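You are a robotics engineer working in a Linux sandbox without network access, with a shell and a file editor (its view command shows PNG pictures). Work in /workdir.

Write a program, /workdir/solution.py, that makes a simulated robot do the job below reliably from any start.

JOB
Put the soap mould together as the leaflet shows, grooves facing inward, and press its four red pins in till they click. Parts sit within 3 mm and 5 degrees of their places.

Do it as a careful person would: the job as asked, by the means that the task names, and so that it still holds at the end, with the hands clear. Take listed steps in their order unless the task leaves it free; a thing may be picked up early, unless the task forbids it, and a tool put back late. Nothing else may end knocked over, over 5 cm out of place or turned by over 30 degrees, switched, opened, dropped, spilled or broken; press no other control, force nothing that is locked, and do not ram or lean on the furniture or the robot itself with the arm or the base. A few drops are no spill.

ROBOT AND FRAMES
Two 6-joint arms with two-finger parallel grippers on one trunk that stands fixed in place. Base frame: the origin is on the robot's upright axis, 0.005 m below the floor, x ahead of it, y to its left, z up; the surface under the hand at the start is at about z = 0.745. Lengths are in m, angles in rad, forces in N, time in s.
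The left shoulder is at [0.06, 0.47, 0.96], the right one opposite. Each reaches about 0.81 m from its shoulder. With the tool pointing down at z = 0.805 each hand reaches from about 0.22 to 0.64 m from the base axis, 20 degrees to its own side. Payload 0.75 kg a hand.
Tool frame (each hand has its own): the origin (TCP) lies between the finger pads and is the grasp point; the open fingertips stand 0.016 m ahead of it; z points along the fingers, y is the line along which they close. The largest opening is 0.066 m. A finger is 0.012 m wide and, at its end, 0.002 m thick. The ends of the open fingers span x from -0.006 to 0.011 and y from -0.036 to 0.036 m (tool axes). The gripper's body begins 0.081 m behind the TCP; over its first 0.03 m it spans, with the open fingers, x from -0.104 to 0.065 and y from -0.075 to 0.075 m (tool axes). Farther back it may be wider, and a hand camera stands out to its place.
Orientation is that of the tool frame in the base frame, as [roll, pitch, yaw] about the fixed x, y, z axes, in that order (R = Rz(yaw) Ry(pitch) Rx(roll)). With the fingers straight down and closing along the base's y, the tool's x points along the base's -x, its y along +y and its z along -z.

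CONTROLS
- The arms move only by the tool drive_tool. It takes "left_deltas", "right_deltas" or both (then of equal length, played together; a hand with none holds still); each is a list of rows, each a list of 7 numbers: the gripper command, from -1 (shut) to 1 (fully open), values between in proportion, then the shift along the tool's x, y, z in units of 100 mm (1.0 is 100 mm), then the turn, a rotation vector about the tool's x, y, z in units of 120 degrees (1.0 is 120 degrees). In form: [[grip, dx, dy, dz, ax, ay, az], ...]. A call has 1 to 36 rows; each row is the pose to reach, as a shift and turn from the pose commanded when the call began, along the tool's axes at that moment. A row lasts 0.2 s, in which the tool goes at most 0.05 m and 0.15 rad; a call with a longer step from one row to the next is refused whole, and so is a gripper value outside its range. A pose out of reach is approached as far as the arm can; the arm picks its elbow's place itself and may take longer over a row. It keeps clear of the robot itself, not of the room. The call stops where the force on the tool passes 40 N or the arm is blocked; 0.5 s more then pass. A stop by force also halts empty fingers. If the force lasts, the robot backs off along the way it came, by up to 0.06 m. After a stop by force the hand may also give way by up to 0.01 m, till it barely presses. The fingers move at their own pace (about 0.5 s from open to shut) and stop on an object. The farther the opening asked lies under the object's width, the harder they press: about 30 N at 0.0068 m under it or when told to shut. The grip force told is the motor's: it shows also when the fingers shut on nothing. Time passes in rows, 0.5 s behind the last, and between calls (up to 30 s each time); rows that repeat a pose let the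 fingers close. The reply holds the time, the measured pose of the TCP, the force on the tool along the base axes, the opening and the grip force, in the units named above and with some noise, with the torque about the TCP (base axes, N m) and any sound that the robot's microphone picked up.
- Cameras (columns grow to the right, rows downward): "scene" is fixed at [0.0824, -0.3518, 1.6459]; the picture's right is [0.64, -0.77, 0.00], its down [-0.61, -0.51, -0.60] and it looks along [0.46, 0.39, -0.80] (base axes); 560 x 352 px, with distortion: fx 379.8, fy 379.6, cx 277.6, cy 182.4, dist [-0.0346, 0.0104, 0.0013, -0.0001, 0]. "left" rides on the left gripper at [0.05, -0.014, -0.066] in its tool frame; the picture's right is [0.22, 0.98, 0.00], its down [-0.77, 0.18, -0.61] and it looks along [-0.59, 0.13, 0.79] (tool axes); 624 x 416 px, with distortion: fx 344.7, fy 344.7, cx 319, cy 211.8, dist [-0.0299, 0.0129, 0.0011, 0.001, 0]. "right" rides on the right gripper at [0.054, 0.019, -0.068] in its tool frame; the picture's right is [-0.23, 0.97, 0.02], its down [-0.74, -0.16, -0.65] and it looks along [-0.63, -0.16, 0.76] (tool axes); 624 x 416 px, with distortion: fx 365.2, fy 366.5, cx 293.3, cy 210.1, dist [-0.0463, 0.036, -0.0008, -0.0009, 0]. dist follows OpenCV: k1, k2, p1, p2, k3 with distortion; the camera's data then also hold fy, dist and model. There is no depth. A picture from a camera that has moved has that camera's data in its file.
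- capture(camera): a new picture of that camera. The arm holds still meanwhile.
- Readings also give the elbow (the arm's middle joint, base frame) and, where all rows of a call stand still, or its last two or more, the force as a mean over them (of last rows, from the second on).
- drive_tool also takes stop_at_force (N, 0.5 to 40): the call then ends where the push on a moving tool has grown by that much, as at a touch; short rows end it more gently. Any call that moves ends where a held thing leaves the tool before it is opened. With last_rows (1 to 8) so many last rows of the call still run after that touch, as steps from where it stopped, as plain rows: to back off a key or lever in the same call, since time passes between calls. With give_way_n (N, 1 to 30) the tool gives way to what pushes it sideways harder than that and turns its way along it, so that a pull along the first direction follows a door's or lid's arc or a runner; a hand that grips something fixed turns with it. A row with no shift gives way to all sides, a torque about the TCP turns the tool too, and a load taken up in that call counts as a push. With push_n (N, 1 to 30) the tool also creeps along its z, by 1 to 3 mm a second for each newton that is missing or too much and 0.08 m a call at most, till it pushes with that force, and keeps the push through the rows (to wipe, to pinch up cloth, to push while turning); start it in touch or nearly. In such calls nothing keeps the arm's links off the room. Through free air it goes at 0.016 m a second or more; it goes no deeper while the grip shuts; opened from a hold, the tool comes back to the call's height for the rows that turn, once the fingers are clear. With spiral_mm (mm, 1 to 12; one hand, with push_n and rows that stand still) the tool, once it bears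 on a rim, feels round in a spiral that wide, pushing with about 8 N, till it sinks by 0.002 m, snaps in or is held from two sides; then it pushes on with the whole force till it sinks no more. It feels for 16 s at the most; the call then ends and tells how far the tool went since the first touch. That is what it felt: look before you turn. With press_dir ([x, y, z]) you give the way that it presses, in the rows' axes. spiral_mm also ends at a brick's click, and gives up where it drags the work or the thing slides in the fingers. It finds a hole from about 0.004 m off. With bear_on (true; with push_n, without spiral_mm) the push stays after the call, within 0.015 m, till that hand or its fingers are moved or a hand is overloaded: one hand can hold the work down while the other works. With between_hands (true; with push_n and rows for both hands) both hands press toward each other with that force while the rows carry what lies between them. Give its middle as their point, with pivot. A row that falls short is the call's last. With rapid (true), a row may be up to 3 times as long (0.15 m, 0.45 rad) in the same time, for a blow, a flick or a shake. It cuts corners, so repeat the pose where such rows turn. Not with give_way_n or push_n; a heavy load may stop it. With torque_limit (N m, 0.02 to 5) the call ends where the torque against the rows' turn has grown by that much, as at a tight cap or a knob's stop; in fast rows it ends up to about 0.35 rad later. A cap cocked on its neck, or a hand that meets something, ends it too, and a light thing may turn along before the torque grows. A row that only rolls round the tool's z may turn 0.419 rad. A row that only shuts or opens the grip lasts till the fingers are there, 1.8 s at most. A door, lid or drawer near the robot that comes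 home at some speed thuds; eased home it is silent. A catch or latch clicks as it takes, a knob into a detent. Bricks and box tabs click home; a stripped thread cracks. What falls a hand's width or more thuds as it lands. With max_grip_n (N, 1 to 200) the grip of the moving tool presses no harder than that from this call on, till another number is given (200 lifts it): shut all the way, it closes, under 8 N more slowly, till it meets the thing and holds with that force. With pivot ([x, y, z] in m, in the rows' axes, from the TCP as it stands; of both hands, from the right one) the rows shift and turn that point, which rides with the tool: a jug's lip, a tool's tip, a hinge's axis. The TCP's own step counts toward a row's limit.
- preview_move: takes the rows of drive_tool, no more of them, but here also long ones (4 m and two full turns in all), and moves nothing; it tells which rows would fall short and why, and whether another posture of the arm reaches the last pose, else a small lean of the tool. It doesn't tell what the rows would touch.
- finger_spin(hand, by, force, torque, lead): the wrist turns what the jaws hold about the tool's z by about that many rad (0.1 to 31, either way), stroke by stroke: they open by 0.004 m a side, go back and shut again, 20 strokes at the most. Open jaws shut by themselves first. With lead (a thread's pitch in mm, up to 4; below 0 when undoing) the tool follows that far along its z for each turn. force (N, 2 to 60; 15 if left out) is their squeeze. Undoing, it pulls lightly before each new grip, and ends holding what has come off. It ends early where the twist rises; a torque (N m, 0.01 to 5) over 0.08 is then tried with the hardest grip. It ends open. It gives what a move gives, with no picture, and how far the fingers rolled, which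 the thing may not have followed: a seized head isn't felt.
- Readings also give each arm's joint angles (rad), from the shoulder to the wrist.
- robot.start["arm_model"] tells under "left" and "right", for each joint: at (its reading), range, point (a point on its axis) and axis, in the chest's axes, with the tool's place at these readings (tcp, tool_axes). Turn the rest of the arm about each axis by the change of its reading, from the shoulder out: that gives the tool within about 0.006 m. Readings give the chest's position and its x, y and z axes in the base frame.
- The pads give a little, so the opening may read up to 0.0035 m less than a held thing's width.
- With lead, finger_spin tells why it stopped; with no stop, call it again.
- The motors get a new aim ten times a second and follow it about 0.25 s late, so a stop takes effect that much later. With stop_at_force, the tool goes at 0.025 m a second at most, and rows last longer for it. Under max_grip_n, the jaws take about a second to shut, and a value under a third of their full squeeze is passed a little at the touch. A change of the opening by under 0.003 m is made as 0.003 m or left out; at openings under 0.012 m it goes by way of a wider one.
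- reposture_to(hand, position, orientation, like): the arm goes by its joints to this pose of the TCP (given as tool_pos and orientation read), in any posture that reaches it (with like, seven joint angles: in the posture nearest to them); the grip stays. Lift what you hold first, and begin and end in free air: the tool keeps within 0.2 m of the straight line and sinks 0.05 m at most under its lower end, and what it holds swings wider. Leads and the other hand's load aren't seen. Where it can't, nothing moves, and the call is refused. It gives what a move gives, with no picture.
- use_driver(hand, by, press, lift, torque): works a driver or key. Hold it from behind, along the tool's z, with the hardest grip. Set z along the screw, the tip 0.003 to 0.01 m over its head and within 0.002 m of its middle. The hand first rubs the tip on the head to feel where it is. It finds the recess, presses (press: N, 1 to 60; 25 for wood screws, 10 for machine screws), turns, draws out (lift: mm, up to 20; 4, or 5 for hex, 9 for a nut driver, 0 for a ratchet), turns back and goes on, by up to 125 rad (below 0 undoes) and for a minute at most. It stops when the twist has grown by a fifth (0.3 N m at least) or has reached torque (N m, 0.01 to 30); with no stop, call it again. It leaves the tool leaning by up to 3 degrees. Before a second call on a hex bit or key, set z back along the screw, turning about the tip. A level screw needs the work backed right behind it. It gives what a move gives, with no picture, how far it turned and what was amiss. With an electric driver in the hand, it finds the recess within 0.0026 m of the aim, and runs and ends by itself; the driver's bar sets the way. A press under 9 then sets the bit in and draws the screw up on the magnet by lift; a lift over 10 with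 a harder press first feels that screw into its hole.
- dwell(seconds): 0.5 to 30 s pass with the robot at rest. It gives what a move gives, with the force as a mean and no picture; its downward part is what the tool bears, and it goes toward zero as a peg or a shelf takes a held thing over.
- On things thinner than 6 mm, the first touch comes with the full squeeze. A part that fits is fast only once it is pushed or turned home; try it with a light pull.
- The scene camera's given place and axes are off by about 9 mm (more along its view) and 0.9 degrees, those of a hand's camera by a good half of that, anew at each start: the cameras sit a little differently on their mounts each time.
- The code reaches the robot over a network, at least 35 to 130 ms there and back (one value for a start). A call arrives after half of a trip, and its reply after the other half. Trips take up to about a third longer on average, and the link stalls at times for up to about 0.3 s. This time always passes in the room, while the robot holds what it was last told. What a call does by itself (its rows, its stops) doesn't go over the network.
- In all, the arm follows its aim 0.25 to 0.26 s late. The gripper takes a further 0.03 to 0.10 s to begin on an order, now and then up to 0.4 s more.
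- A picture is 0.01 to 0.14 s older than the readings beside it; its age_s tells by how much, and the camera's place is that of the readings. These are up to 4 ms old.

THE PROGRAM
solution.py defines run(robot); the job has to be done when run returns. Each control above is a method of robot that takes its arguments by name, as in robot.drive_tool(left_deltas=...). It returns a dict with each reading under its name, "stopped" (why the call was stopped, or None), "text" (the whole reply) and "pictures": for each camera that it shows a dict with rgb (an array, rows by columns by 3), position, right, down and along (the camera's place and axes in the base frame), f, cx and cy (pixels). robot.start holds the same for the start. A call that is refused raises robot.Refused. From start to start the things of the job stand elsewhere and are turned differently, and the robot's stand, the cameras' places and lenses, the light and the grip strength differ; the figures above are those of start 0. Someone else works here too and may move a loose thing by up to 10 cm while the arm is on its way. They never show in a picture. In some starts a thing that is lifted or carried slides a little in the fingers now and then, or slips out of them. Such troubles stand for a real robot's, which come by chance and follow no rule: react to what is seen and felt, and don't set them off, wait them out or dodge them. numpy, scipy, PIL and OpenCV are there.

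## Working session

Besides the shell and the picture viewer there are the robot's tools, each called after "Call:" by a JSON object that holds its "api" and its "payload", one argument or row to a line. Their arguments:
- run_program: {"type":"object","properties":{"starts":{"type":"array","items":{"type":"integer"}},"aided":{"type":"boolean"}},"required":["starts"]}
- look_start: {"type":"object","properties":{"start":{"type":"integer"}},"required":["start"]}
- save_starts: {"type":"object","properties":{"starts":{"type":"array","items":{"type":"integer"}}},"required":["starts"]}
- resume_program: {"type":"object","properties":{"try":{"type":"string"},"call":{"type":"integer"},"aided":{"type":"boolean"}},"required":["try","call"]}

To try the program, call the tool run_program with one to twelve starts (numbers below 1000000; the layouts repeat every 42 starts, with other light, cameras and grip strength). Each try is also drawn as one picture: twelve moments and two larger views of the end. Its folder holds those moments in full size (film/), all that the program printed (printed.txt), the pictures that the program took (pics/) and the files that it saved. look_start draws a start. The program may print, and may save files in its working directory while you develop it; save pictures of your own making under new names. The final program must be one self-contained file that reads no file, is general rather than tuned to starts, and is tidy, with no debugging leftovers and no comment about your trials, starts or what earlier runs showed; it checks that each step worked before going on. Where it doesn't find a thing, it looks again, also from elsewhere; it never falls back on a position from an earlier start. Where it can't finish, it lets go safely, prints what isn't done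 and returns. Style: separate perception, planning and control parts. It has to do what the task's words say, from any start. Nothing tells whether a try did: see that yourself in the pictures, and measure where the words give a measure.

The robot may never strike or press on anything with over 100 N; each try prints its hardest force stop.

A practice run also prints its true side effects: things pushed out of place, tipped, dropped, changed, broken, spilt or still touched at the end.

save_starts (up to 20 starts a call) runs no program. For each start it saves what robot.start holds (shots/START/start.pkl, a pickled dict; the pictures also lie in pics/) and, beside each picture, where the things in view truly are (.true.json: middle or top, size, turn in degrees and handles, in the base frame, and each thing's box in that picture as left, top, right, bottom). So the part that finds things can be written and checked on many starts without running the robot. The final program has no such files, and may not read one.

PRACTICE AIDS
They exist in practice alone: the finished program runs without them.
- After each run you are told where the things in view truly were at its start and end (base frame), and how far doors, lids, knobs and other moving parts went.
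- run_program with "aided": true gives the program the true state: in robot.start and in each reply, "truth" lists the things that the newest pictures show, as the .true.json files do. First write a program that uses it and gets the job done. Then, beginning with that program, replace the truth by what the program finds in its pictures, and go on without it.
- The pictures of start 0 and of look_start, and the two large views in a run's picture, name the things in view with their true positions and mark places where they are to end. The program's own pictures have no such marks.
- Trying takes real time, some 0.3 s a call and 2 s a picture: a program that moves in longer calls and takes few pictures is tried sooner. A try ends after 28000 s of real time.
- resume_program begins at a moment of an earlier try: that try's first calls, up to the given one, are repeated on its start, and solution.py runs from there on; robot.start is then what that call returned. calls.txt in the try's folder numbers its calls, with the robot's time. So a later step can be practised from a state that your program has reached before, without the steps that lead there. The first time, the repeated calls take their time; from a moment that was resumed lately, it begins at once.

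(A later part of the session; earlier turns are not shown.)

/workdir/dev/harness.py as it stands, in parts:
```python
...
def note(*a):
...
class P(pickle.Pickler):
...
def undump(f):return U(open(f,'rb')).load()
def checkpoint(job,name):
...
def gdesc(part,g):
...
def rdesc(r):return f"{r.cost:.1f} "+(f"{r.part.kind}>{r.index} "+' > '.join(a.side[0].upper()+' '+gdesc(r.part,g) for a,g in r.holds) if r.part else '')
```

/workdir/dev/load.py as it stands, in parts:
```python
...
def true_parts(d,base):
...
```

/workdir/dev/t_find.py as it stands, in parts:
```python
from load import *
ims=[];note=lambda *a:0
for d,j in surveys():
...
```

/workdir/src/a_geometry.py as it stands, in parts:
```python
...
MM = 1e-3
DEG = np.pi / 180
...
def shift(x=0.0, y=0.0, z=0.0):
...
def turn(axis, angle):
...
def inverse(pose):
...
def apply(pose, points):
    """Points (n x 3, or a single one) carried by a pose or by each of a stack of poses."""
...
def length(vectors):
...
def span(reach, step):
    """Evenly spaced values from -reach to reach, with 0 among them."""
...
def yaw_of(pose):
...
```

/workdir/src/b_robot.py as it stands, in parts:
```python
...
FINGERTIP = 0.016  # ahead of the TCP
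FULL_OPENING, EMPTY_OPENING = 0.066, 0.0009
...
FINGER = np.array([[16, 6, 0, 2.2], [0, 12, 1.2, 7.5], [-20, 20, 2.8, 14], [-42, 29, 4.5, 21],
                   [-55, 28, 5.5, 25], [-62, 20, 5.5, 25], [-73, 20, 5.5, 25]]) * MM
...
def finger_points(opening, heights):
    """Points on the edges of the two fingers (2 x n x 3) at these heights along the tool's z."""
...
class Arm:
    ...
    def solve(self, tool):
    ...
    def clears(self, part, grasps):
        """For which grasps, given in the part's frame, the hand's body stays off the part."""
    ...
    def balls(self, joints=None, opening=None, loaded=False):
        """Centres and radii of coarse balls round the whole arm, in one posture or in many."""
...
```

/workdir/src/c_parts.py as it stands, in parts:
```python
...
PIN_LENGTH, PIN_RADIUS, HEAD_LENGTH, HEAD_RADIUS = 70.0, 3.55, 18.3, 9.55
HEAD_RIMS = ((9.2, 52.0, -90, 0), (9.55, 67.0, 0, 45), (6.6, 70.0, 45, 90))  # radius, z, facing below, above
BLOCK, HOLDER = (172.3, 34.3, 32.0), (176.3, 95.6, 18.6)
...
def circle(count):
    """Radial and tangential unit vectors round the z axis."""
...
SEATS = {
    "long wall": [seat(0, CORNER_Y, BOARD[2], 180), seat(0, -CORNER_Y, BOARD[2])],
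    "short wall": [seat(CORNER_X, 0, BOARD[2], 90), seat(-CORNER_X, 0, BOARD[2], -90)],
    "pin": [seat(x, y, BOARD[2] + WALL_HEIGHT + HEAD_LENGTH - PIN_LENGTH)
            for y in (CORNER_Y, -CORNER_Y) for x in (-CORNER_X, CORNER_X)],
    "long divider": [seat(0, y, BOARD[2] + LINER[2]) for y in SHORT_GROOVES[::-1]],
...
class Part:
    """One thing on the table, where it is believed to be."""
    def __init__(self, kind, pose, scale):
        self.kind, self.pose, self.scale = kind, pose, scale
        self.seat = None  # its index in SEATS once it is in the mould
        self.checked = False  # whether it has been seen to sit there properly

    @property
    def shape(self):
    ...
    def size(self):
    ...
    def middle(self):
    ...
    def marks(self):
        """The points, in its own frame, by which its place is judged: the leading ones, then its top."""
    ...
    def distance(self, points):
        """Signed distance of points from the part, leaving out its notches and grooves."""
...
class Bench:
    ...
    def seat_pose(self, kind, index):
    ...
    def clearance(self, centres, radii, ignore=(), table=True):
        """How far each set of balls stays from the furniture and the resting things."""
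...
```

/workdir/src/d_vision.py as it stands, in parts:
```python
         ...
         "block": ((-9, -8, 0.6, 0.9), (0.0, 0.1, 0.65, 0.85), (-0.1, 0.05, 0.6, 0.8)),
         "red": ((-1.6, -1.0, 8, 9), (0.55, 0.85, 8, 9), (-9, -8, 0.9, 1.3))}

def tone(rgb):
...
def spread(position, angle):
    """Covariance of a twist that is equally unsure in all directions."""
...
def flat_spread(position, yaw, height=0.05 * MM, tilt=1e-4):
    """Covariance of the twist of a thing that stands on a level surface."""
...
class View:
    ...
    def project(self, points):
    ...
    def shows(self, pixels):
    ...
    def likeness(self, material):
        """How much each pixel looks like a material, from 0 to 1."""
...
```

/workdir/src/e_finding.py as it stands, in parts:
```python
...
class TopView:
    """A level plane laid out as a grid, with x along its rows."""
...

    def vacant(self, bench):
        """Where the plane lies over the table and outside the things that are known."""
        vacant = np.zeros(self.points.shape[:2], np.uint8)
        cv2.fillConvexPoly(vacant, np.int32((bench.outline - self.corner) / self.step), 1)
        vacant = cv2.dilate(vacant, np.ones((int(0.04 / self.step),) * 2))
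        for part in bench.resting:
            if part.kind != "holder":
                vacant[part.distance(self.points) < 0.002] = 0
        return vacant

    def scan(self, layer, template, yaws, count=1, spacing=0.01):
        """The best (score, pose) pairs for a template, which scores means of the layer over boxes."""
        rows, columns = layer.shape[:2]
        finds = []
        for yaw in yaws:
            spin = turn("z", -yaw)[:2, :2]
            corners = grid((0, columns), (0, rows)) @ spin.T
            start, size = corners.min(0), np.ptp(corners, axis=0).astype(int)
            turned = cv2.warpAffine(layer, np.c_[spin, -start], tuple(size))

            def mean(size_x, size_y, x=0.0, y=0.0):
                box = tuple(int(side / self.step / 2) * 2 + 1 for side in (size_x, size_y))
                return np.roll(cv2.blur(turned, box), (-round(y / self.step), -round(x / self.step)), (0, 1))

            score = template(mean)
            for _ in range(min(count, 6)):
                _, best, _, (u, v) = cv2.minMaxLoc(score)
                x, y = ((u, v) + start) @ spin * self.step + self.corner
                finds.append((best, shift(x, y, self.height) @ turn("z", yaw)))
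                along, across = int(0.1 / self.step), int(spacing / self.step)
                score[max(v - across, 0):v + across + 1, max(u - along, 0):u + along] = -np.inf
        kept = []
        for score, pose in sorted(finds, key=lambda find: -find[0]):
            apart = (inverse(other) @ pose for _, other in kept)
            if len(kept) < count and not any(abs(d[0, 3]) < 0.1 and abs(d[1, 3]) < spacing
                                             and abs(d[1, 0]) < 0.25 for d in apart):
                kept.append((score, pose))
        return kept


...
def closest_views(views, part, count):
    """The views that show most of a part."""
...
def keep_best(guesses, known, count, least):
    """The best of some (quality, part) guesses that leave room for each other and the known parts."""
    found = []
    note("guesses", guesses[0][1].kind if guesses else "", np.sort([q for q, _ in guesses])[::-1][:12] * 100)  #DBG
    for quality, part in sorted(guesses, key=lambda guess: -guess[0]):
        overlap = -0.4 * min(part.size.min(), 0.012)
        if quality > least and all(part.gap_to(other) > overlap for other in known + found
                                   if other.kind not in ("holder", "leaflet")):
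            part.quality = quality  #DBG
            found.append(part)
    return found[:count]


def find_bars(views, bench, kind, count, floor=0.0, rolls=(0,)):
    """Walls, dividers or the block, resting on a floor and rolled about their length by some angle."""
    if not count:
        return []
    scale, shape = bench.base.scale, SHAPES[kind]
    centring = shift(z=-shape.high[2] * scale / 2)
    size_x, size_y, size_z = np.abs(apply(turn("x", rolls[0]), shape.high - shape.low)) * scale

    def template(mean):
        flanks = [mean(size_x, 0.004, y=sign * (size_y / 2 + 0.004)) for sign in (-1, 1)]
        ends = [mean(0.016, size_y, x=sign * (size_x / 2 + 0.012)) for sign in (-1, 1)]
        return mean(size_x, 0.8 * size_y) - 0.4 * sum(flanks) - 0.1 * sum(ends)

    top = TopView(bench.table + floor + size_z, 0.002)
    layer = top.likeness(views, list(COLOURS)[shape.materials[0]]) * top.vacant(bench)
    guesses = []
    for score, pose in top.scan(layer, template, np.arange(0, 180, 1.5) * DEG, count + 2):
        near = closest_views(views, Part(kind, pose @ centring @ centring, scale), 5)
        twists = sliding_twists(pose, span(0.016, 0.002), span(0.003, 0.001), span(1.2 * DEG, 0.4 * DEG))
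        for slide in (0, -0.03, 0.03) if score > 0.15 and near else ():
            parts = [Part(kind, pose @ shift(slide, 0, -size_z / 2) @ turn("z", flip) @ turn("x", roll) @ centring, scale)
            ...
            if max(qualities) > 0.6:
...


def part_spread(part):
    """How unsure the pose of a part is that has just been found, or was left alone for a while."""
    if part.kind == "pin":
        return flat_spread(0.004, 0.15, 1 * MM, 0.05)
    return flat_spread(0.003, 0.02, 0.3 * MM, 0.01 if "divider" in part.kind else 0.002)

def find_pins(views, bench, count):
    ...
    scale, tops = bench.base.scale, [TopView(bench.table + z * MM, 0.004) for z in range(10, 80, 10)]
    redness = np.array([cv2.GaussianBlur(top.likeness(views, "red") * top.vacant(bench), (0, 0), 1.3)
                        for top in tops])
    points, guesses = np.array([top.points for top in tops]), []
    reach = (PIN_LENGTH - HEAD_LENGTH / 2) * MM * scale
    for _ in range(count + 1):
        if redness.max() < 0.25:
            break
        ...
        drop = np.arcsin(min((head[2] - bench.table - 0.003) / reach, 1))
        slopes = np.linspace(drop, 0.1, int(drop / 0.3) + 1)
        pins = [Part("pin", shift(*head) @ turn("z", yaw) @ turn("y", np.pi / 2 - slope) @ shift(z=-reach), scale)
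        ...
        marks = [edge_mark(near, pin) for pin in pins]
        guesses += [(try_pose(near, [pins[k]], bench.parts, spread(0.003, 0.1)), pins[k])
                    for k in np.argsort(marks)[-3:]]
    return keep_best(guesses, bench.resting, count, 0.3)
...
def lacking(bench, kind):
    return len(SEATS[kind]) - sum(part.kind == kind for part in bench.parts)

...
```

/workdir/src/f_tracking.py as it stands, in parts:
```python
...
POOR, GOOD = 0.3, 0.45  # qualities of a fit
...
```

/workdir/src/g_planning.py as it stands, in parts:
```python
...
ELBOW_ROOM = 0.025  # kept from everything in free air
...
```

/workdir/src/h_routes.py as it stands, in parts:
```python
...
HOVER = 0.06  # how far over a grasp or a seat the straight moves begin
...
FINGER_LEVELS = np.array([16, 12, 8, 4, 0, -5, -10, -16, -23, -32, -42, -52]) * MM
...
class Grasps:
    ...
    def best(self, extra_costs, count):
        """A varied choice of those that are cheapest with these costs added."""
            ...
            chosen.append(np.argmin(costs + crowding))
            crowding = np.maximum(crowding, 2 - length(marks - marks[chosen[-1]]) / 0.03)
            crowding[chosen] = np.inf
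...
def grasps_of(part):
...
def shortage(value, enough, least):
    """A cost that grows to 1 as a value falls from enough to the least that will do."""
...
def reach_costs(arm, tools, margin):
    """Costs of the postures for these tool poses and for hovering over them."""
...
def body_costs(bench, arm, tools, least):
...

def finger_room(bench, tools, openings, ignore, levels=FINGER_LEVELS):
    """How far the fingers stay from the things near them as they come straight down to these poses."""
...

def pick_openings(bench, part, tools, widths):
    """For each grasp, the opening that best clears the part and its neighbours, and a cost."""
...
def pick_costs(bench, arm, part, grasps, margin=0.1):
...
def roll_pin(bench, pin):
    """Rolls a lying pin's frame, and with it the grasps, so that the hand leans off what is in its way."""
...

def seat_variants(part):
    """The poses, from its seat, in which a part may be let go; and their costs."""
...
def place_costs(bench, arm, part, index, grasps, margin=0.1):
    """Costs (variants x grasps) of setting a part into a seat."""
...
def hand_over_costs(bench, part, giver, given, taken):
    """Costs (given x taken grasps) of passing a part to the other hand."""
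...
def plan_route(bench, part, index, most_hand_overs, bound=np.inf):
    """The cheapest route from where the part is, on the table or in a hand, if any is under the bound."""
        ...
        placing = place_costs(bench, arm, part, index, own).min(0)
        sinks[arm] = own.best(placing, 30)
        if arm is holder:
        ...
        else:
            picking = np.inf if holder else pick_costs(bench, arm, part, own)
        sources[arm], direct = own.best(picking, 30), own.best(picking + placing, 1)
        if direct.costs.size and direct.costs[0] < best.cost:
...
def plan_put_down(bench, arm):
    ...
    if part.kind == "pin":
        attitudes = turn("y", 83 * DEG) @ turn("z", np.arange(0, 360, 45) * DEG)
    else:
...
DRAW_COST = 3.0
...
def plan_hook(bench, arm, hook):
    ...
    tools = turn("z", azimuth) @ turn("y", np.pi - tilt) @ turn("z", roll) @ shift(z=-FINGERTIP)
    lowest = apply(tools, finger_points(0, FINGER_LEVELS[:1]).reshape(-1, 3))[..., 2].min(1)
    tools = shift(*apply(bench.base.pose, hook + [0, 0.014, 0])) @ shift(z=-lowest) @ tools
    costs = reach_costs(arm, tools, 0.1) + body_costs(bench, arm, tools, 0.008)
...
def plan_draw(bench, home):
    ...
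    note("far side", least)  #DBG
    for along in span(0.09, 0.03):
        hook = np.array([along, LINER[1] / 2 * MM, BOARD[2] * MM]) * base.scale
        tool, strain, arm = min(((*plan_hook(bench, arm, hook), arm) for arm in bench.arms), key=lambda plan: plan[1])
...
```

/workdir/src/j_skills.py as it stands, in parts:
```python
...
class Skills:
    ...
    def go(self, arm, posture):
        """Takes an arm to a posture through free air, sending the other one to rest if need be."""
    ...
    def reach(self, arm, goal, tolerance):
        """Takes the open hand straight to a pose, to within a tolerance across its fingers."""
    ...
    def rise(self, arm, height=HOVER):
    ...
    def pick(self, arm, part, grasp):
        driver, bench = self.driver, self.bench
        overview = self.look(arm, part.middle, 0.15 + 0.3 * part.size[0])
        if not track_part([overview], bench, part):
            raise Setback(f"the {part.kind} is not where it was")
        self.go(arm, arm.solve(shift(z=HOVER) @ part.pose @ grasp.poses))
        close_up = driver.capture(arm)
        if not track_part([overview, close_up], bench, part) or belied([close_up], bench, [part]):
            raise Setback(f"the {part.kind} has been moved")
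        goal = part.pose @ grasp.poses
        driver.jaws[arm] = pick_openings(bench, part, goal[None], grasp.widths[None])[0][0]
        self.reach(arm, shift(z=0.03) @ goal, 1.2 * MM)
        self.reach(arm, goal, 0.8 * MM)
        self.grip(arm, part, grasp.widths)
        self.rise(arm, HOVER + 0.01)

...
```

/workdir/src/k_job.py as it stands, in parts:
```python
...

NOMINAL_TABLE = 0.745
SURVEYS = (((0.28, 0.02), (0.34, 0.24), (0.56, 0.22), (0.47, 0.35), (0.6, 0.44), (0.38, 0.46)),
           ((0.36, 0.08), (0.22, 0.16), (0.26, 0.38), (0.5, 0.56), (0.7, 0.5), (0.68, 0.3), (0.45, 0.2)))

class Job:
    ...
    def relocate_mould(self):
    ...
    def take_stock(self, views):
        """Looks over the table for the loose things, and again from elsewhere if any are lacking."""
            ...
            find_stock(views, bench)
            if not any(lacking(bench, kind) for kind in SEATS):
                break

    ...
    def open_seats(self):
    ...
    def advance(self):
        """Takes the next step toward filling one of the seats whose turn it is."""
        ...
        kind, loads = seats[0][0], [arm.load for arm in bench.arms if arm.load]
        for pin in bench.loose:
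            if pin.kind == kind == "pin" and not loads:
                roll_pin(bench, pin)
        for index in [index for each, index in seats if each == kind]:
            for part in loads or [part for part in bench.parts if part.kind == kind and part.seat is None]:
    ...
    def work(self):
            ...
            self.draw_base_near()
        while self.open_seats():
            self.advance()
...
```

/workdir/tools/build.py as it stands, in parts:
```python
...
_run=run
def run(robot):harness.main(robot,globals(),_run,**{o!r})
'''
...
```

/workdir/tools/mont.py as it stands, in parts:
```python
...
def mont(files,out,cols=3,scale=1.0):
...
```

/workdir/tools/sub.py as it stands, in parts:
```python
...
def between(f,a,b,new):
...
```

```bash
cd /workdir && export OPENBLAS_NUM_THREADS=1 && cat >> dev/load.py <<'EOF'
def quiet():globals()['note']=lambda *a:0
EOF
sed -i 's/;note=lambda \*a:0/;quiet()/' dev/t_find.py
cat > dev/t1.py <<'EOF'
from load import *
ims=[]
for s in ('011_start6','011_start9','012_start7','013_start1'):
    j=undump(f'runs/{s}/found.pkl');b=j.bench
    print(s,{k:lacking(b,k) for k in SEATS if lacking(b,k)})
    for t in true_parts('runs/'+s,b.base):
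        if t.kind in('pin','block') and min([length(t.c-p.middle) for p in b.parts if p.kind==t.kind]+[1])>.01 and t.c[2]<b.table+.03 and b.base.distance(t.c)>0:
            print('  ',t.kind,t.c);q=Part(t.kind,shift(*t.c),1.)
            for v in closest_views(j.survey,q,1):
                im=v.rgb[:,:,::-1].copy();cv2.circle(im,tuple(v.project(t.c)[0].astype(int).tolist()),50,(0,255,255));ims.append(im)
mont(ims[:6],'tmp/a.png',3,.66)
EOF
python dev/t1.py; timeout 500 python dev/t_route.py
```

```text
011_start6 {'pin': 1}
   pin [ 0.21 -0.01  0.74]
   block [ 0.25 -0.02  0.75]
011_start9 {'pin': 1}
   pin [0.32 0.18 0.76]
012_start7 {'pin': 1}
   pin [ 0.36 -0.18  0.76]
013_start1 {}
   block [0.37 0.01 0.75]
11_start10/found.pkl [448.79 128.22 749.25] -79.93056163170833
   0    0.0 far side 0.124
   0    0.0 draw 0.124
    11s 0.1/1L0 0.0/1L0 | 0.8/1 0.0/1 | 10.9/3 6.6/2 10.9/3 8.0/2 | 6.1/2 3.7/1 | 6.6/2 6.7/2 6.8/2 7.1/2 | 19s
11_start11/found.pkl [544.1   16.18 740.26] -91.82990213292737
   0    0.0 far side 8.698
   0    0.0 draw 6.568 left [0.3 -0.6 -0.8] [-89.4 73.8 16.6] 47.000
   -> [507.29   8.72 740.26] -85.13138863069449 0.011271086511007219
    2s 5.0/1L7 0.5/1L0 | 5.3/2 0.1/1 | 1.3/1 1.2/1 2.3/1 5.9/2 | 6.3/2 1.7/1 | 8.2/2 8.3/2 2.0/1 1.6/1 | 6s
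11_start13/found.pkl [535.02 -11.54 738.43] -101.21491406522438
   0    0.0 far side 3.616
   0    0.0 draw 3.616
    3s 7.8/2L0 0.6/1L0 | inf/0 1.1/1 | 0.7/1 0.9/1 6.4/2 5.6/2 | 2.8/1 1.1/1 | 6.3/2 6.4/2 3.1/1 0.9/1 | 7s
11_start16/found.pkl [499.15  24.38 745.92] -80.76819255513585
   0    0.0 far side 1.636
   0    0.0 draw 1.636
    5s 1.7/1L0 0.1/1L0 | 5.6/2 0.0/1 | 5.7/2 0.4/1 6.2/2 5.6/2 | 5.7/2 1.8/1 | 7.4/2 8.0/2 1.4/1 0.9/1 | 12s
11_start18/found.pkl [524.26  62.95 737.49] -80.9528765379177
   0    0.0 far side 2.000
   0    0.0 draw 2.000
    4s 3.2/1L0 0.1/1L0 | 8.0/2 0.0/1 | 5.3/2 2.0/1 2.7/1 1.5/1 | 5.7/2 4.6/1 | 6.2/2 6.4/2 6.6/2 1.9/1 | 11s
011_start2/found.pkl [467.24  84.51 746.37] -76.02178775684257
   0    0.0 far side 0.310
   0    0.0 draw 0.310
    11s 0.3/1L0 0.0/1L0 | 5.5/2 0.1/1 | 2.5/1 1.2/1 2.2/1 6.6/2 | 5.6/2 2.1/1 | 6.1/2 6.2/2 2.2/1 1.2/1 | 18s
011_start6/found.pkl [410.49 -56.23 732.01] -100.86181093445406
   0    0.0 far side 0.147
   0    0.0 draw 0.147
    7s 5.1/1L10 0.4/1L0 | 5.2/2 0.3/1 | 2.3/1 5.6/2 7.0/2 inf/0 | 0.1/1 0.0/1 | 1.3/1 0.2/1 0.1/1 0.4/1 | 13s
011_start9/found.pkl [534.18 -20.48 748.24] -99.91505675673962
   0    0.0 far side 3.212
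   0    0.0 draw 3.212
    2s 7.4/2L0 0.7/1L0 | 5.2/2 0.4/1 | 6.6/2 7.2/2 11.8/2 inf/0 | 2.8/1 1.4/1 | 8.4/2 8.7/2 12.4/3 1.5/1 | 6s
012_start0/found.pkl [529.93   3.83 744.68] -92.67086591665073
   0    0.0 far side 6.711
   0    0.0 draw 6.711
    2s 11.0/2L7 0.3/1L0 | 5.8/2 0.7/1 | 0.8/1 2.5/1 5.5/2 8.6/2 | 2.7/1 1.5/1 | 6.3/2 6.9/2 3.2/1 1.1/1 | 6s
12_start12/found.pkl [427.34 -24.09 738.3 ] -103.28674991793964
   0    0.0 far side 0.451
   0    0.0 draw 0.451
    8s 5.9/2L0 0.1/1L0 | 7.9/2 0.1/1 | 5.9/2 5.8/2 6.1/2 inf/0 | 0.6/1 0.2/1 | 7.1/2 1.4/1 0.2/1 0.0/1 | 14s
012_start7/found.pkl [473.7   55.24 747.42] -91.18007564852186
   0    0.0 far side 1.456
   0    0.0 draw 1.456
    5s 1.8/1L0 0.0/1L0 | 3.4/1 0.0/1 | 1.8/1 5.8/2 8.7/2 inf/0 | 1.9/1 1.2/1 | 6.4/2 6.4/2 2.3/1 0.9/1 | 10s
013_start1/found.pkl [552.41  -5.29 736.26] -87.87629404881817
   0    0.0 far side 9.932
   0    0.0 draw 7.391 left [0.5 -0.5 -0.8] [-88.0 72.7 16.4] 47.000
   -> [516.   -15.11 736.26] -81.2041255613937 0.020859878148585052
    1s 13.7/2L13 0.7/1L0 | inf/0 10.9/3 | 0.8/1 1.4/1 1.2/1 5.8/2 | 7.0/2 2.1/1 | 9.4/2 3.0/1 1.8/1 1.6/1 | 4s
013_start3/found.pkl [539.61  11.29 744.3 ] -72.1795499486389
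   0    0.0 far side 2.406
   0    0.0 draw 2.406
    2s 12.6/3L0 0.4/1L0 | 5.4/2 0.1/1 | 0.3/1 1.8/1 1.0/1 5.4/2 | 6.5/2 6.3/2 | 8.3/2 12.3/3 1.8/1 1.0/1 | 7s
```

View /workdir/tmp/a.png

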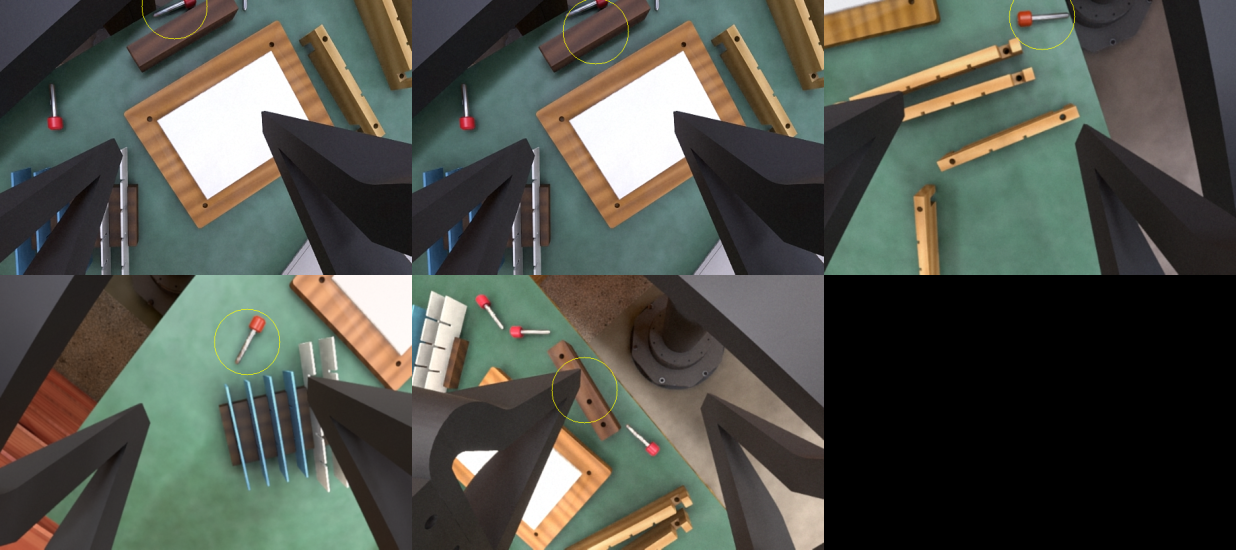

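```bash
cd /workdir && export OPENBLAS_NUM_THREADS=1 && cat > dev/t1.py <<'EOF'
from load import *
quiet()
def tn(v,px):
    tones=tone(cv2.GaussianBlur(v.rgb,(3,3),.6));green=tones[::4,::4][(tones[::4,::4,1]<-.1)&(v.hidden[::4,::4]==0)]
    u,w=px.astype(int);P=tones[max(w-25,0):w+25,max(u-25,0):u+25].reshape(-1,3);k=np.argsort(P[:,1])[-40:]
    return np.median(P[k],0)-np.median(green,0)*[1,0,.6],np.median(green,0)
for s,c in (('011_start9',(.33,.18)),('012_start7',(.36,-.17))):
    j=undump(f'runs/{s}/found.pkl');b=j.bench
    for v in j.survey:
        px=v.project(np.r_[c,b.table+.01])[0]
        if v.shows(px):print(s,*tn(v,px))
    b.parts=[p for p in b.parts if p.kind!='pin']
    top=TopView(b.table+.01,.004);L=cv2.GaussianBlur(top.likeness(j.survey,'red')*top.vacant(b),(0,0),1.3)
    for _ in range(6):
        h=top.points.reshape(-1,3)[L.argmax()];print('  ',L.max(),h);L[length(top.points-h)<.02]=0
j=undump(f'runs/013_start1/found.pkl');b=j.bench
top=TopView(b.table+.032,.002)
L=top.likeness(j.survey,'block')*top.vacant(b)
cv2.imwrite('tmp/a.png',np.uint8(L*255).T[::-1,::-1])
j=undump(f'runs/012_start12/found.pkl');b=j.bench
for p in b.loose:
    if p.kind=='pin':
        roll_pin(b,p);G=grasps_of(p);print(p.middle,p.pose[2,:3],[np.isfinite(pick_costs(b,a,p,G)).sum() for a in b.arms],[harness.rdesc(plan_route(b,p,i,2)) for i in (0,3)])
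j=undump(f'runs/011_start13/found.pkl');b=j.bench
for p in b.loose:
    if p.kind=='short wall':
        G=grasps_of(p);print(p.middle,yaw_of(p.pose)/DEG,[np.isfinite(pick_costs(b,a,p,G)).sum() for a in b.arms],[harness.rdesc(plan_route(b,p,i,2)) for i in (0,1)])
EOF
python dev/t1.py
```

```text
011_start9 [-0.46  1.24  1.29] [ 4.56 -0.31 -0.02]
011_start9 [-0.5   1.23  1.26] [ 4.8  -0.33 -0.02]
011_start9 [-0.53  1.25  1.32] [ 4.73 -0.33 -0.02]
   0.6411975 [0.38 0.06 0.76]
   0.6198984 [ 0.31 -0.    0.76]
   0.5759143 [ 0.31 -0.13  0.76]
   0.5163091 [0.34 0.17 0.76]
   0.4306423 [ 0.74 -0.71  0.76]
   0.42256957 [ 0.72 -0.71  0.76]
012_start7 [-0.4   1.25  0.96] [ 5.02 -0.32  0.  ]
012_start7 [-0.33  1.11  0.79] [ 4.98 -0.32  0.01]
   0.77713096 [0.31 0.32 0.76]
   0.75834614 [0.33 0.18 0.76]
   0.70424736 [ 0.3  -0.04  0.76]
   0.6506378 [ 0.36 -0.16  0.76]
   0.5670949 [ 0.24 -0.54  0.76]
   0.5437695 [ 0.76 -0.66  0.76]
[ 0.23 -0.19  0.74] [1.   0.   0.05] [np.int64(0), np.int64(8)] ['5.9 pin>0 R h22 a100u > L h55 a25u', '6.0 pin>3 R h22 a100d > L h55 a25d']
[ 0.25 -0.13  0.74] [ 1.   -0.    0.05] [np.int64(0), np.int64(8)] ['6.2 pin>0 R h21 a85u > L h55 a25u', '6.3 pin>3 R h21 a85u > L h55 a25u']
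[0.46 0.16 0.74] [ 0.99 -0.    0.13] [np.int64(8), np.int64(0)] ['8.1 pin>0 L h20 a72d > R h56 a48u', '6.6 pin>3 L h31 a85d > R h54 a0d']
[ 0.21 -0.04  0.74] [1.   0.   0.03] [np.int64(0), np.int64(0)] ['inf ', 'inf ']
[0.53 0.25 0.76] -1.5445262306261343 [np.int64(186), np.int64(0)] ['6.4 short wall>0 L x28 z22 t-0d > R x-56 z22 t-41d', '1.3 short wall>1 L x0 z22 t15u']
[0.49 0.39 0.76] 153.53638991523445 [np.int64(123), np.int64(0)] ['6.8 short wall>0 L x0 z22 t15u > R x-56 z22 t-41d', '1.1 short wall>1 L x0 z22 t15u']
```

View /workdir/tmp/a.png

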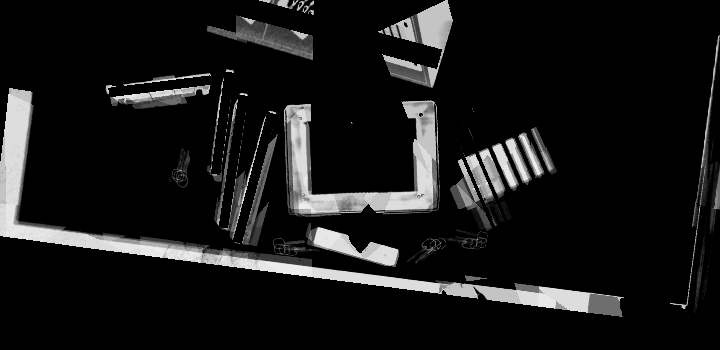

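```bash
cd /workdir && export OPENBLAS_NUM_THREADS=1 && python - <<'EOF'
from tools.sub import sub,between
sub('d_','(0.55, 0.85, 8, 9), (-9, -8, 0.9, 1.3))','(0.55, 0.85, 8, 9), (-9, -8, 1.5, 2.0))')
between('e_','    def vacant','    def scan','''    def vacant(self, bench):
        """Where the plane lies over the table and outside the things that are known."""
        vacant = np.zeros(self.points.shape[:2], np.uint8)
        cv2.fillConvexPoly(vacant, np.int32((bench.outline - self.corner) / self.step), 1)
        vacant = cv2.dilate(vacant, np.ones((int(0.02 / self.step),) * 2))
        for part in bench.resting:
            if part.kind != "holder":
                vacant[part.distance(self.points) < 0.002] = 0
        return vacant

''')
sub('e_','''    guesses = []
    for score, pose in top.scan(layer, template, np.arange(0, 180, 1.5) * DEG, count + 2):''','''    layer *= bench.base.distance(top.points - [0, 0, size_z - 0.004]) > 0.003
    guesses = []
    for score, pose in top.scan(layer, template, np.arange(0, 180, 1.5) * DEG, count + 3):''')
between('e_','    redness = np.array([cv2','    points, guesses','''    layers = [top.likeness(views, "red") for top in tops]
    redness = np.array([(cv2.GaussianBlur(layer, (0, 0), 1.3) - cv2.GaussianBlur(layer, (0, 0), 5))
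                        * top.vacant(bench) for top, layer in zip(tops, layers)])
''')
sub('e_','''    for _ in range(count + 1):
        if redness.max() < 0.25:''','''    for _ in range(3 * count):
        if redness.max() < 0.2:''')
# leaning picks
between('h_','def pick_openings','def seat_variants','''def pick_variants(part):
    """The poses, from where a part rests, into which the closing fingers may tip it; and their costs."""
    if part.kind == "pin":
        leans = np.array([0, -15, 15, -28, 28, -40, 40]) * DEG
        return turn("z", np.arctan2(part.pose[2, 1], part.pose[2, 0]) + leans), 4 * np.abs(leans)
    leans = np.array([0, -8, 8, -15, 15, -22, 22] if "wall" in part.kind else [0]) * DEG
    pivot = shift(z=part.size[2] / 2) @ shift(*0.008 * part.pose[2, :3])
    return pivot @ turn("x", leans) @ inverse(pivot), 2 * (leans != 0) + (leans / (8 * DEG)) ** 2


def pick_openings(bench, part, tools, widths):
    """For each grasp, the opening that best clears the part and its neighbours, and a cost."""
    margins, costs = np.array([0.007, 0.005, 0.0035, 0.0025]), []
    widths = widths + 0.012 * np.abs(tools[:, 2, 1]) * (part.kind != "pin")
    for margin in margins:
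        tips = finger_room(bench, tools, widths + 2 * margin, [part], FINGER_LEVELS[:1])
        flanks = finger_room(bench, tools, widths + 2 * margin, [part])
        costs.append(3 * shortage(margin, 0.007, 0.002) + 4 * shortage(tips, 0.006, 0)
                     + 6 * shortage(flanks, 0.004, -0.009))
    return widths + 2 * margins[np.argmin(costs, 0)], np.min(costs, 0)


def pick_costs(bench, arm, part, grasps):
    """Costs (variants x grasps) of picking a part up; a variant is tried only where it may be better."""
    variants, extras = pick_variants(part)
    table = np.full((len(variants), len(grasps.poses)), np.inf)
    tips = finger_points(0.02, FINGER_LEVELS[:1]).reshape(-1, 3)
    for k, (variant, extra) in enumerate(zip(variants, extras)):
        tools = part.pose @ variant @ grasps.poses
        costs = extra + reach_costs(arm, tools, 0.1) + shortage(-np.abs(tools[:, 2, 1]), -0.1, -0.75)
        costs += 3 * shortage(apply(tools, tips)[..., 2].min(1) - bench.table, 0.001, -0.004)
        if (left := costs < table.min(0)).any():
            costs[left] += body_costs(bench, arm, tools[left], 0.005)
        if (left := costs < table.min(0)).any():
            table[k, left] = costs[left] + pick_openings(bench, part, tools[left], grasps.widths[left])[1]
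    return table


''')
sub('h_','pick_costs(bench, arm, part, own)\n','pick_costs(bench, arm, part, own).min(0)\n')
sub('k_','''        for pin in bench.loose:
            if pin.kind == kind == "pin" and not loads:
                roll_pin(bench, pin)
''','')
sub('j_','''        self.go(arm, arm.solve(shift(z=HOVER) @ part.pose @ grasp.poses))
''','''        self.go(arm, arm.solve(shift(z=HOVER) @ part.pose @ variant @ grasp.poses))
''')
sub('j_','''        overview = self.look''','''        variant = pick_variants(part)[0][pick_costs(bench, arm, part, grasp[None]).argmin()]
        overview = self.look''')
sub('j_','''        goal = part.pose @ grasp.poses
        driver.jaws[arm] = pick''','''        goal = part.pose @ variant @ grasp.poses
        driver.jaws[arm] = pick''')
sub('j_','''        self.rise(arm, HOVER + 0.01)''','''        arm.hold = arm.hold @ variant
        self.rise(arm, HOVER + 0.01)''')
sub('h_','''    for along in span(0.09, 0.03):
''','''    for along in span(0.09, 0.03) if least > DRAW_COST else ():
''')
EOF
sed -i "/roll_pin/d" dev/t_route.py
cat > dev/t1.py <<'EOF'
from load import *
quiet()
j=undump(f'runs/012_start12/found.pkl');b=j.bench
p=min((p for p in b.loose if p.kind=='pin'),key=lambda p:p.middle[0]);G=grasps_of(p);print(p.middle*1e3,p.pose[:3,2])
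for a in b.arms:
  for v in pick_variants(p)[0]:
    T=p.pose@v@G.poses;ok=np.isfinite(reach_costs(a,T,.1))&(abs(T[:,2,1])<.75)
    c,r=a.balls(a.solve(T[ok]));cl=b.clearance(c[:,12:],r[12:])
    print(a.side,ok.sum(),cl.max(initial=-1)*1e3,end=' | ')
  print(pick_costs(b,a,p,G).min(1))
j=undump(f'runs/011_start13/found.pkl');b=j.bench
for i,p in enumerate(p for p in b.loose if p.kind=='long wall'):p.seat=i;p.pose=b.seat_pose(p.kind,i)
for p in b.loose:
    if p.kind=='short wall':
        G=grasps_of(p);a=b.arms[1];G=G[a.clears(p,G.poses)];c=place_costs(b,a,p,0,G)[0]
        print([harness.gdesc(p,G[k]) for k in np.argsort(c+G.costs)[:np.isfinite(c).sum()]][::4],[harness.rdesc(plan_route(b,p,i,2)) for i in (0,1)])
EOF
python dev/t1.py; python dev/t_find.py 6 9 7 1
```

```text
[205.73 -44.34 742.11] [-0.01 -1.    0.03]
left 14 -20.361151116443192 | left 22 -3.4182444236905574 | left 7 -39.78854930765151 | left 18 15.980747026032697 | left 11 -60.79950276653921 | left 16 0.8926645349232876 | left 17 -79.91248413012256 | [inf inf inf inf inf inf inf]
right 17 -20.361151116443192 | right 48 -3.418244423690519 | right 10 -39.67467281619484 | right 50 20.598026067820328 | right 17 -60.70008493523958 | right 48 2.754175003114746 | right 28 -78.47069064233916 | [inf inf inf inf inf inf inf]
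['x0 z22 t-15d', 'x14 z22 t-15u', 'x-28 z22 t-0d', 'x-28 z22 t-15d', 'x28 z22 t-15d', 'x14 z22 t-27d', 'x28 z22 t-27u', 'x0 z22 t-35u', 'x-14 z22 t-35u', 'x-14 z29 t-0u', 'x-14 z29 t-15u', 'x14 z22 t-0u', 'x0 z29 t-0u', 'x42 z22 t-27d', 'x-28 z29 t-15u', 'x28 z29 t-15d', 'x-14 z29 t-27u', 'x42 z22 t-35d', 'x28 z29 t-27u', 'x0 z29 t-35u', 'x-42 z29 t-15d', 'x14 z22 t-35d', 'x56 z22 t-27u', 'x42 z29 t-15d', 'x56 z22 t-15d', 'x-28 z29 t-35u', 'x28 z29 t-35d', 'x42 z29 t-27d', 'x-42 z22 t-27d', 'x14 z29 t-0u', 'x42 z29 t-35u', 'x56 z29 t-27u', 'x56 z29 t-15d', 'x42 z29 t-41d', 'x28 z29 t-41d'] ['inf ', '1.3 short wall>1 L x0 z22 t15u']
['x0 z22 t-15d', 'x14 z22 t-15u', 'x-28 z22 t-0d', 'x-28 z22 t-15d', 'x28 z22 t-15d', 'x14 z22 t-27d', 'x28 z22 t-27u', 'x0 z22 t-35u', 'x-14 z22 t-35u', 'x-14 z29 t-0u', 'x-14 z29 t-15u', 'x14 z22 t-0u', 'x0 z29 t-0u', 'x42 z22 t-27d', 'x-28 z29 t-15u', 'x28 z29 t-15d', 'x-14 z29 t-27u', 'x42 z22 t-35d', 'x28 z29 t-27u', 'x0 z29 t-35u', 'x-42 z29 t-15d', 'x14 z22 t-35d', 'x56 z22 t-27u', 'x42 z29 t-15d', 'x56 z22 t-15d', 'x-28 z29 t-35u', 'x28 z29 t-35d', 'x42 z29 t-27d', 'x-42 z22 t-27d', 'x14 z29 t-0u', 'x42 z29 t-35u', 'x56 z29 t-27u', 'x56 z29 t-15d', 'x42 z29 t-41d', 'x28 z29 t-41d'] ['inf ', '1.1 short wall>1 L x0 z22 t15u']
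s/011_start6 17 12s pin 2.8/0.0 q0.56 | pin 31.8/0.0 q0.34
s/011_start9 18 13s pin 3.0/0.0 q0.64 | pin 2.6/0.0 q0.60
s/012_start7 18 14s pin 4.4/0.0 q0.63
s/013_start1 17 10s short divider 2.5/0.3 q0.49 | pin 3.3/0.0 q0.69 | pin 2.9/0.0 q0.67 | pin 4.0/0.0 q0.66 | pin 2.5/0.0 q0.66
```

```bash
cd /workdir && export OPENBLAS_NUM_THREADS=1 && cat > dev/t1.py <<'EOF'
from load import *
quiet()
j=undump(f'runs/011_start13/found.pkl');b=j.bench
for i,p in enumerate(p for p in b.loose if p.kind=='long wall'):p.seat=i;p.pose=b.seat_pose(p.kind,i)
p=[p for p in b.loose if p.kind=='short wall'][0]
L,R=b.arms;G=grasps_of(p);GL=G[L.clears(p,G.poses)];GR=G[R.clears(p,G.poses)]
for n in (30,300):
    S=GL.best(pick_costs(b,L,p,GL).min(0),n);K=GR.best(place_costs(b,R,p,0,GR)[0],n)
    if n==30:print(*[harness.gdesc(p,S[k]) for k in range(30)],sep=',');print(*[harness.gdesc(p,K[k]) for k in range(30)],sep=',')
    H=hand_over_costs(b,p,L,S,K)+S.costs[:,None]+K.costs;i,k=np.unravel_index(H.argmin(),H.shape);print(H.min(),i,k,harness.gdesc(p,S[i]),harness.gdesc(p,K[k]),S.costs[i],K.costs[k])
j=undump(f'runs/013_start1/found.pkl');b=j.bench
_t=try_pose
def try_pose(v,p,*a):
    m=p[0].middle;q=_t(v,p,*a);print(m,p[0].middle,round(yaw_of(p[0].pose)/DEG),round(q,2),len(v)) if m[0]<.42 and abs(m[1])<.1 else 0;return q
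b.parts=[p for p in b.parts if p.kind!='pin']
find_bars(j.survey,b,'block',1)
EOF
python dev/t1.py
```

```text
x0 z22 t-0d,x0 z22 t-15u,x-28 z22 t-15d,x28 z22 t-0u,x-42 z22 t-15u,x0 z22 t-15d,x28 z22 t-0d,x0 z22 t-0u,x-28 z22 t-0d,x28 z22 t-15d,x-14 z22 t-0d,x14 z22 t-0d,x28 z22 t-15u,x-14 z22 t-15d,x-14 z22 t-15u,x14 z22 t-15d,x14 z22 t-15u,x-14 z22 t-0u,x14 z22 t-0u,x-28 z22 t-15u,x-28 z22 t15u,x-28 z22 t-0u,x-14 z22 t15u,x-70 z22 t-15d,x-14 z22 t15d,x-42 z22 t-0d,x-42 z22 t-0u,x42 z22 t-15d,x-42 z22 t15u,x42 z22 t-15u
x0 z22 t-15d,x0 z22 t-15u,x-28 z22 t-27d,x-28 z22 t-27u,x42 z22 t-15d,x42 z22 t-15u,x-42 z22 t-0d,x0 z22 t-0d,x0 z22 t-0u,x-42 z22 t-0u,x0 z22 t-27u,x0 z22 t-27d,x-14 z22 t-15d,x14 z22 t-15d,x14 z22 t-15u,x-14 z22 t-0d,x-14 z22 t-0u,x-28 z22 t-0d,x-28 z22 t-0u,x-14 z22 t-15u,x-28 z22 t-15d,x-28 z22 t-15u,x28 z22 t-15d,x28 z22 t-15u,x14 z22 t-27d,x-14 z22 t-27d,x-14 z22 t-27u,x14 z22 t-27u,x28 z22 t-27d,x-42 z22 t-15d
inf 0 0 x0 z22 t-0d x0 z22 t-15d 0.0 0.12407417371093157
7.616574640786477 163 22 x-70 z22 t-41u x28 z22 t-15d 3.0648149437014984 0.44097349910906586
```

```bash
cd /workdir && export OPENBLAS_NUM_THREADS=1 && cat > dev/t1.py <<'EOF'
from load import *
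quiet()
j=undump(f'runs/013_start1/found.pkl');b=j.bench
_s=TopView.scan
def sc(s,*a):
    r=_s(s,*a);[print(x,p[:3,3],yaw_of(p)/DEG) for x,p in r];return r
TopView.scan=sc
b.parts=[p for p in b.parts if p.kind!='pin'];print([(p.kind,p.middle) for p in b.parts[-2:]])
find_bars(j.survey,b,'block',1)
EOF
python dev/t1.py
```

```text
[('short divider', array([ 0.55, -0.33,  0.76])), ('holder', array([ 0.53, -0.29,  0.75]))]
0.692499577999115 [ 0.27 -0.38  0.77] 84.0
0.6033060550689697 [0.59 0.68 0.77] 172.5
0.6012933850288391 [0.48 0.7  0.77] 174.0
0.554946780204773 [0.4  0.63 0.77] 81.0
```

```bash
cd /workdir && export OPENBLAS_NUM_THREADS=1 && python - <<'EOF'
from tools.sub import sub,between
between('e_','    def vacant','    def scan','''    def on_table(self, bench):
        inside = np.zeros(self.points.shape[:2], np.uint8)
        cv2.fillConvexPoly(inside, np.int32((bench.outline - self.corner) / self.step), 1)
        return cv2.dilate(inside, np.ones((int(0.03 / self.step),) * 2)) > 0

    def vacant(self, bench):
        """Where the plane lies outside the things that are known."""
        known = [part for part in bench.resting if part.kind != "holder"]
        return np.all([part.distance(self.points) > 0.002 for part in known], 0)

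''')
sub('e_','''> 0.003
    guesses = []''','''> 0.003
    layer[~top.on_table(bench)] = 0.8  # so that the table's border doesn't pass for a bar
    guesses = []''')
sub('e_','* top.vacant(bench) for top, layer','* top.vacant(bench) * top.on_table(bench) for top, layer')
sub('e_','''        guesses += [(try_pose(near, [pins[k]], bench.parts, spread(0.003, 0.1)), pins[k])
                    for k in np.argsort(marks)[-3:]]''','''        doubt = spread(0.003, 0.1) if len(slopes) > 1 else part_spread(pins[0])
        guesses += [(try_pose(near, [pins[k]], bench.parts, doubt), pins[k]) for k in np.argsort(marks)[-3:]]''')
sub('e_','flat_spread(0.004, 0.15, 1 * MM, 0.05)','flat_spread(0.004, 0.15, *((0.2 * MM, 0.004) if abs(part.pose[2, 2] - 0.11) < 0.02 else (1 * MM, 0.05)))')
sub('e_','np.linspace(drop, 0.1, int(drop / 0.3) + 1)','np.linspace(PIN_SLOPE, drop, int(drop / 0.3) + 1)')
sub('e_','''        return flat_spread(0.004, 0.15, *((0.2 * MM, 0.004) if abs(part.pose[2, 2] - 0.11) < 0.02 else (1 * MM, 0.05)))''','''        lying = abs(part.pose[2, 2] - PIN_SLOPE) < 0.02
        return flat_spread(0.004, 0.15, 0.3 * MM if lying else 1 * MM, 0.004 if lying else 0.05)''')
sub('c_','HEAD_RIMS =','PIN_SLOPE = (HEAD_RADIUS - PIN_RADIUS) / (PIN_LENGTH - HEAD_LENGTH)  # of a pin that lies flat\nHEAD_RIMS =')
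sub('e_','part.quality = quality  #DBG','part.quality = quality')
sub('c_','''sit there properly
''','''sit there properly
        self.quality = 1.0  # of the fit by which it was found
''')
sub('h_','crowding = np.maximum(crowding, 2 - length(marks - marks[chosen[-1]]) / 0.03)','crowding = np.maximum(crowding, 6 - length(marks - marks[chosen[-1]]) / 0.011)')
sub('h_','own.best(placing, 30)','own.best(placing, 50)')
sub('h_','own.best(picking, 30)','own.best(picking, 50)')
sub('h_','turn("y", 83 * DEG)','turn("y", np.pi / 2 - PIN_SLOPE)')
sub('h_','''def finger_room''','''def lowest_tip(tools, openings):
    """The height of the lowest corner of the fingertips."""
    _, half_width, _, thickness = FINGER[0]
    up = tools[..., 2, :]
    return (up[..., 3] + FINGERTIP * up[..., 2] - half_width * np.abs(up[..., 0])
            - (openings / 2 + thickness) * np.abs(up[..., 1]))


def finger_room''')
sub('h_','''    tips = finger_points(0.02, FINGER_LEVELS[:1]).reshape(-1, 3)
''','')
sub('h_','apply(tools, tips)[..., 2].min(1) - bench.table, 0.001, -0.004)','lowest_tip(tools, grasps.widths + 0.008) - bench.table, 0.001, -0.0045)')
sub('h_','''    lowest = apply(tools, finger_points(0, FINGER_LEVELS[:1]).reshape(-1, 3))[..., 2].min(1)
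''','')
sub('h_','shift(z=-lowest) @ tools','shift(z=-lowest_tip(tools, 0)) @ tools')
sub('j_','''        self.reach(arm, shift(z=0.03) @ goal, 1.2 * MM)''','''        goal = shift(z=max(bench.table - lowest_tip(goal, driver.jaws[arm]) - 0.5 * MM, 0)) @ goal
        self.reach(arm, shift(z=0.03) @ goal, 1.2 * MM)''')
sub('k_','''            if not any(lacking(bench, kind) for kind in SEATS):
                break''','''            sure = all(part.quality > GOOD for part in bench.loose)
            if sure and not any(lacking(bench, kind) for kind in (*SEATS, "block")):
                break''')
sub('e_','len(SEATS[kind]) - sum','len(SEATS.get(kind, [None])) - sum')
between('k_','        while self.open_seats():','def run(','''        for _ in range(MOST_STEPS):
            if not self.open_seats() or self.bench.setbacks > 1:
                break
            try:
                if self.bench.setbacks and self.upset:
                    self.recover()
                self.upset, before = False, len(self.open_seats())
                self.advance()
                self.bench.setbacks *= len(self.open_seats()) >= before
                checkpoint(self, f"step{14 - len(self.open_seats())}")  #DBG
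            except Setback as setback:
                print("Setback:", setback)
                note("SETBACK", setback)  #DBG
                self.upset = True
                self.bench.setbacks += 1
                checkpoint(self, "setback")  #DBG

    def recover(self):
        """Gets the hands clear after a setback, and looks at things anew."""
        bench, skills = self.bench, self.skills
        for arm in bench.arms:
            if arm.load and arm.opening < EMPTY_OPENING:
                bench.parts.remove(arm.load)
                arm.load = None
        for arm in bench.arms:
            if bench.clearance(*arm.balls(loaded=True)) < ELBOW_ROOM:
                skills.rise(arm)
        views = self.relocate_mould()
        if not any(arm.load for arm in bench.arms):
            self.take_stock(views)


''')
sub('k_','NOMINAL_TABLE = 0.745\n','NOMINAL_TABLE = 0.745\nMOST_STEPS = 120\n')
EOF
python dev/t_find.py; python dev/t_route.py 12 13 1 10| grep -v "far side"; python tools/build.py
```

```text
/011_start10 18 9s 
/011_start11 18 11s short divider 2.6/-0.8 q0.65 | short divider 2.7/-0.8 q0.64 | holder 2.7/-0.8 q1.00
/011_start13 18 9s 
/011_start16 18 10s 
/011_start18 18 8s block 1.6/-0.2 q0.38
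s/011_start2 18 8s 
s/011_start6 17 8s pin 10.3/0.0 q0.53
s/011_start9 18 9s 
s/012_start0 17 11s short wall 3.6/0.7 q0.75 | short wall 4.8/0.6 q0.68 | short divider 1.7/0.1 q0.39 | holder 4.7/-0.9 q1.00
/012_start12 18 10s 
s/012_start7 18 9s pin 10.0/0.0 q0.42
s/013_start1 18 8s short divider 2.5/0.3 q0.49
s/013_start3 18 8s long wall 2.6/0.9 q0.75 | long wall 3.4/0.0 q0.73 | short wall 4.0/0.9 q0.79 | short wall 3.0/0.9 q0.76 | short divider 2.7/0.1 q0.52 | short divider 1.8/0.0 q0.43 | pin 12.9/0.0 q0.52
11_start10/found.pkl [448.79 128.22 749.25] -79.93056163170833
   0    0.0 draw 0.124
    0s 0.1/1L0 0.0/1L0 | 0.8/1 0.0/1 | 0.3/1 6.2/2 11.6/1 7.2/2 | 5.8/2 4.2/1 | 6.6/2 6.7/2 6.8/2 7.1/2 | 8s
11_start13/found.pkl [535.02 -11.54 738.43] -101.21491406522438
   0    0.0 draw 3.616
    2s 7.8/2L0 0.6/1L0 | 7.0/2 1.3/1 | 0.7/1 1.2/1 6.3/2 5.4/2 | 2.8/1 1.1/1 | 6.3/2 6.4/2 3.1/1 0.9/1 | 7s
12_start12/found.pkl [427.34 -24.09 738.3 ] -103.28674991793964
   0    0.0 draw 0.451
    0s 5.8/2L0 0.1/1L0 | 7.9/2 0.1/1 | 5.5/2 5.6/2 5.5/2 12.8/2 | 0.6/1 0.2/1 | 6.5/2 1.4/1 0.2/1 0.1/1 | 7s
013_start1/found.pkl [552.41  -5.29 736.26] -87.87629404881817
   0    0.0 draw 8.461 right [0.5 0.5 -0.8] [88.0 72.7 16.4] 47.000
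   -> [515.37   1.81 736.26] -94.54846253624261 0.01010731299952208
    1s 9.1/2L0 0.4/1L0 | 12.0/2 11.0/3 | 0.3/1 0.8/1 1.8/1 5.6/2 | 4.0/1 2.2/1 | 8.3/2 9.4/2 2.8/1 1.7/1 | 5s
{}
2347 lines
```

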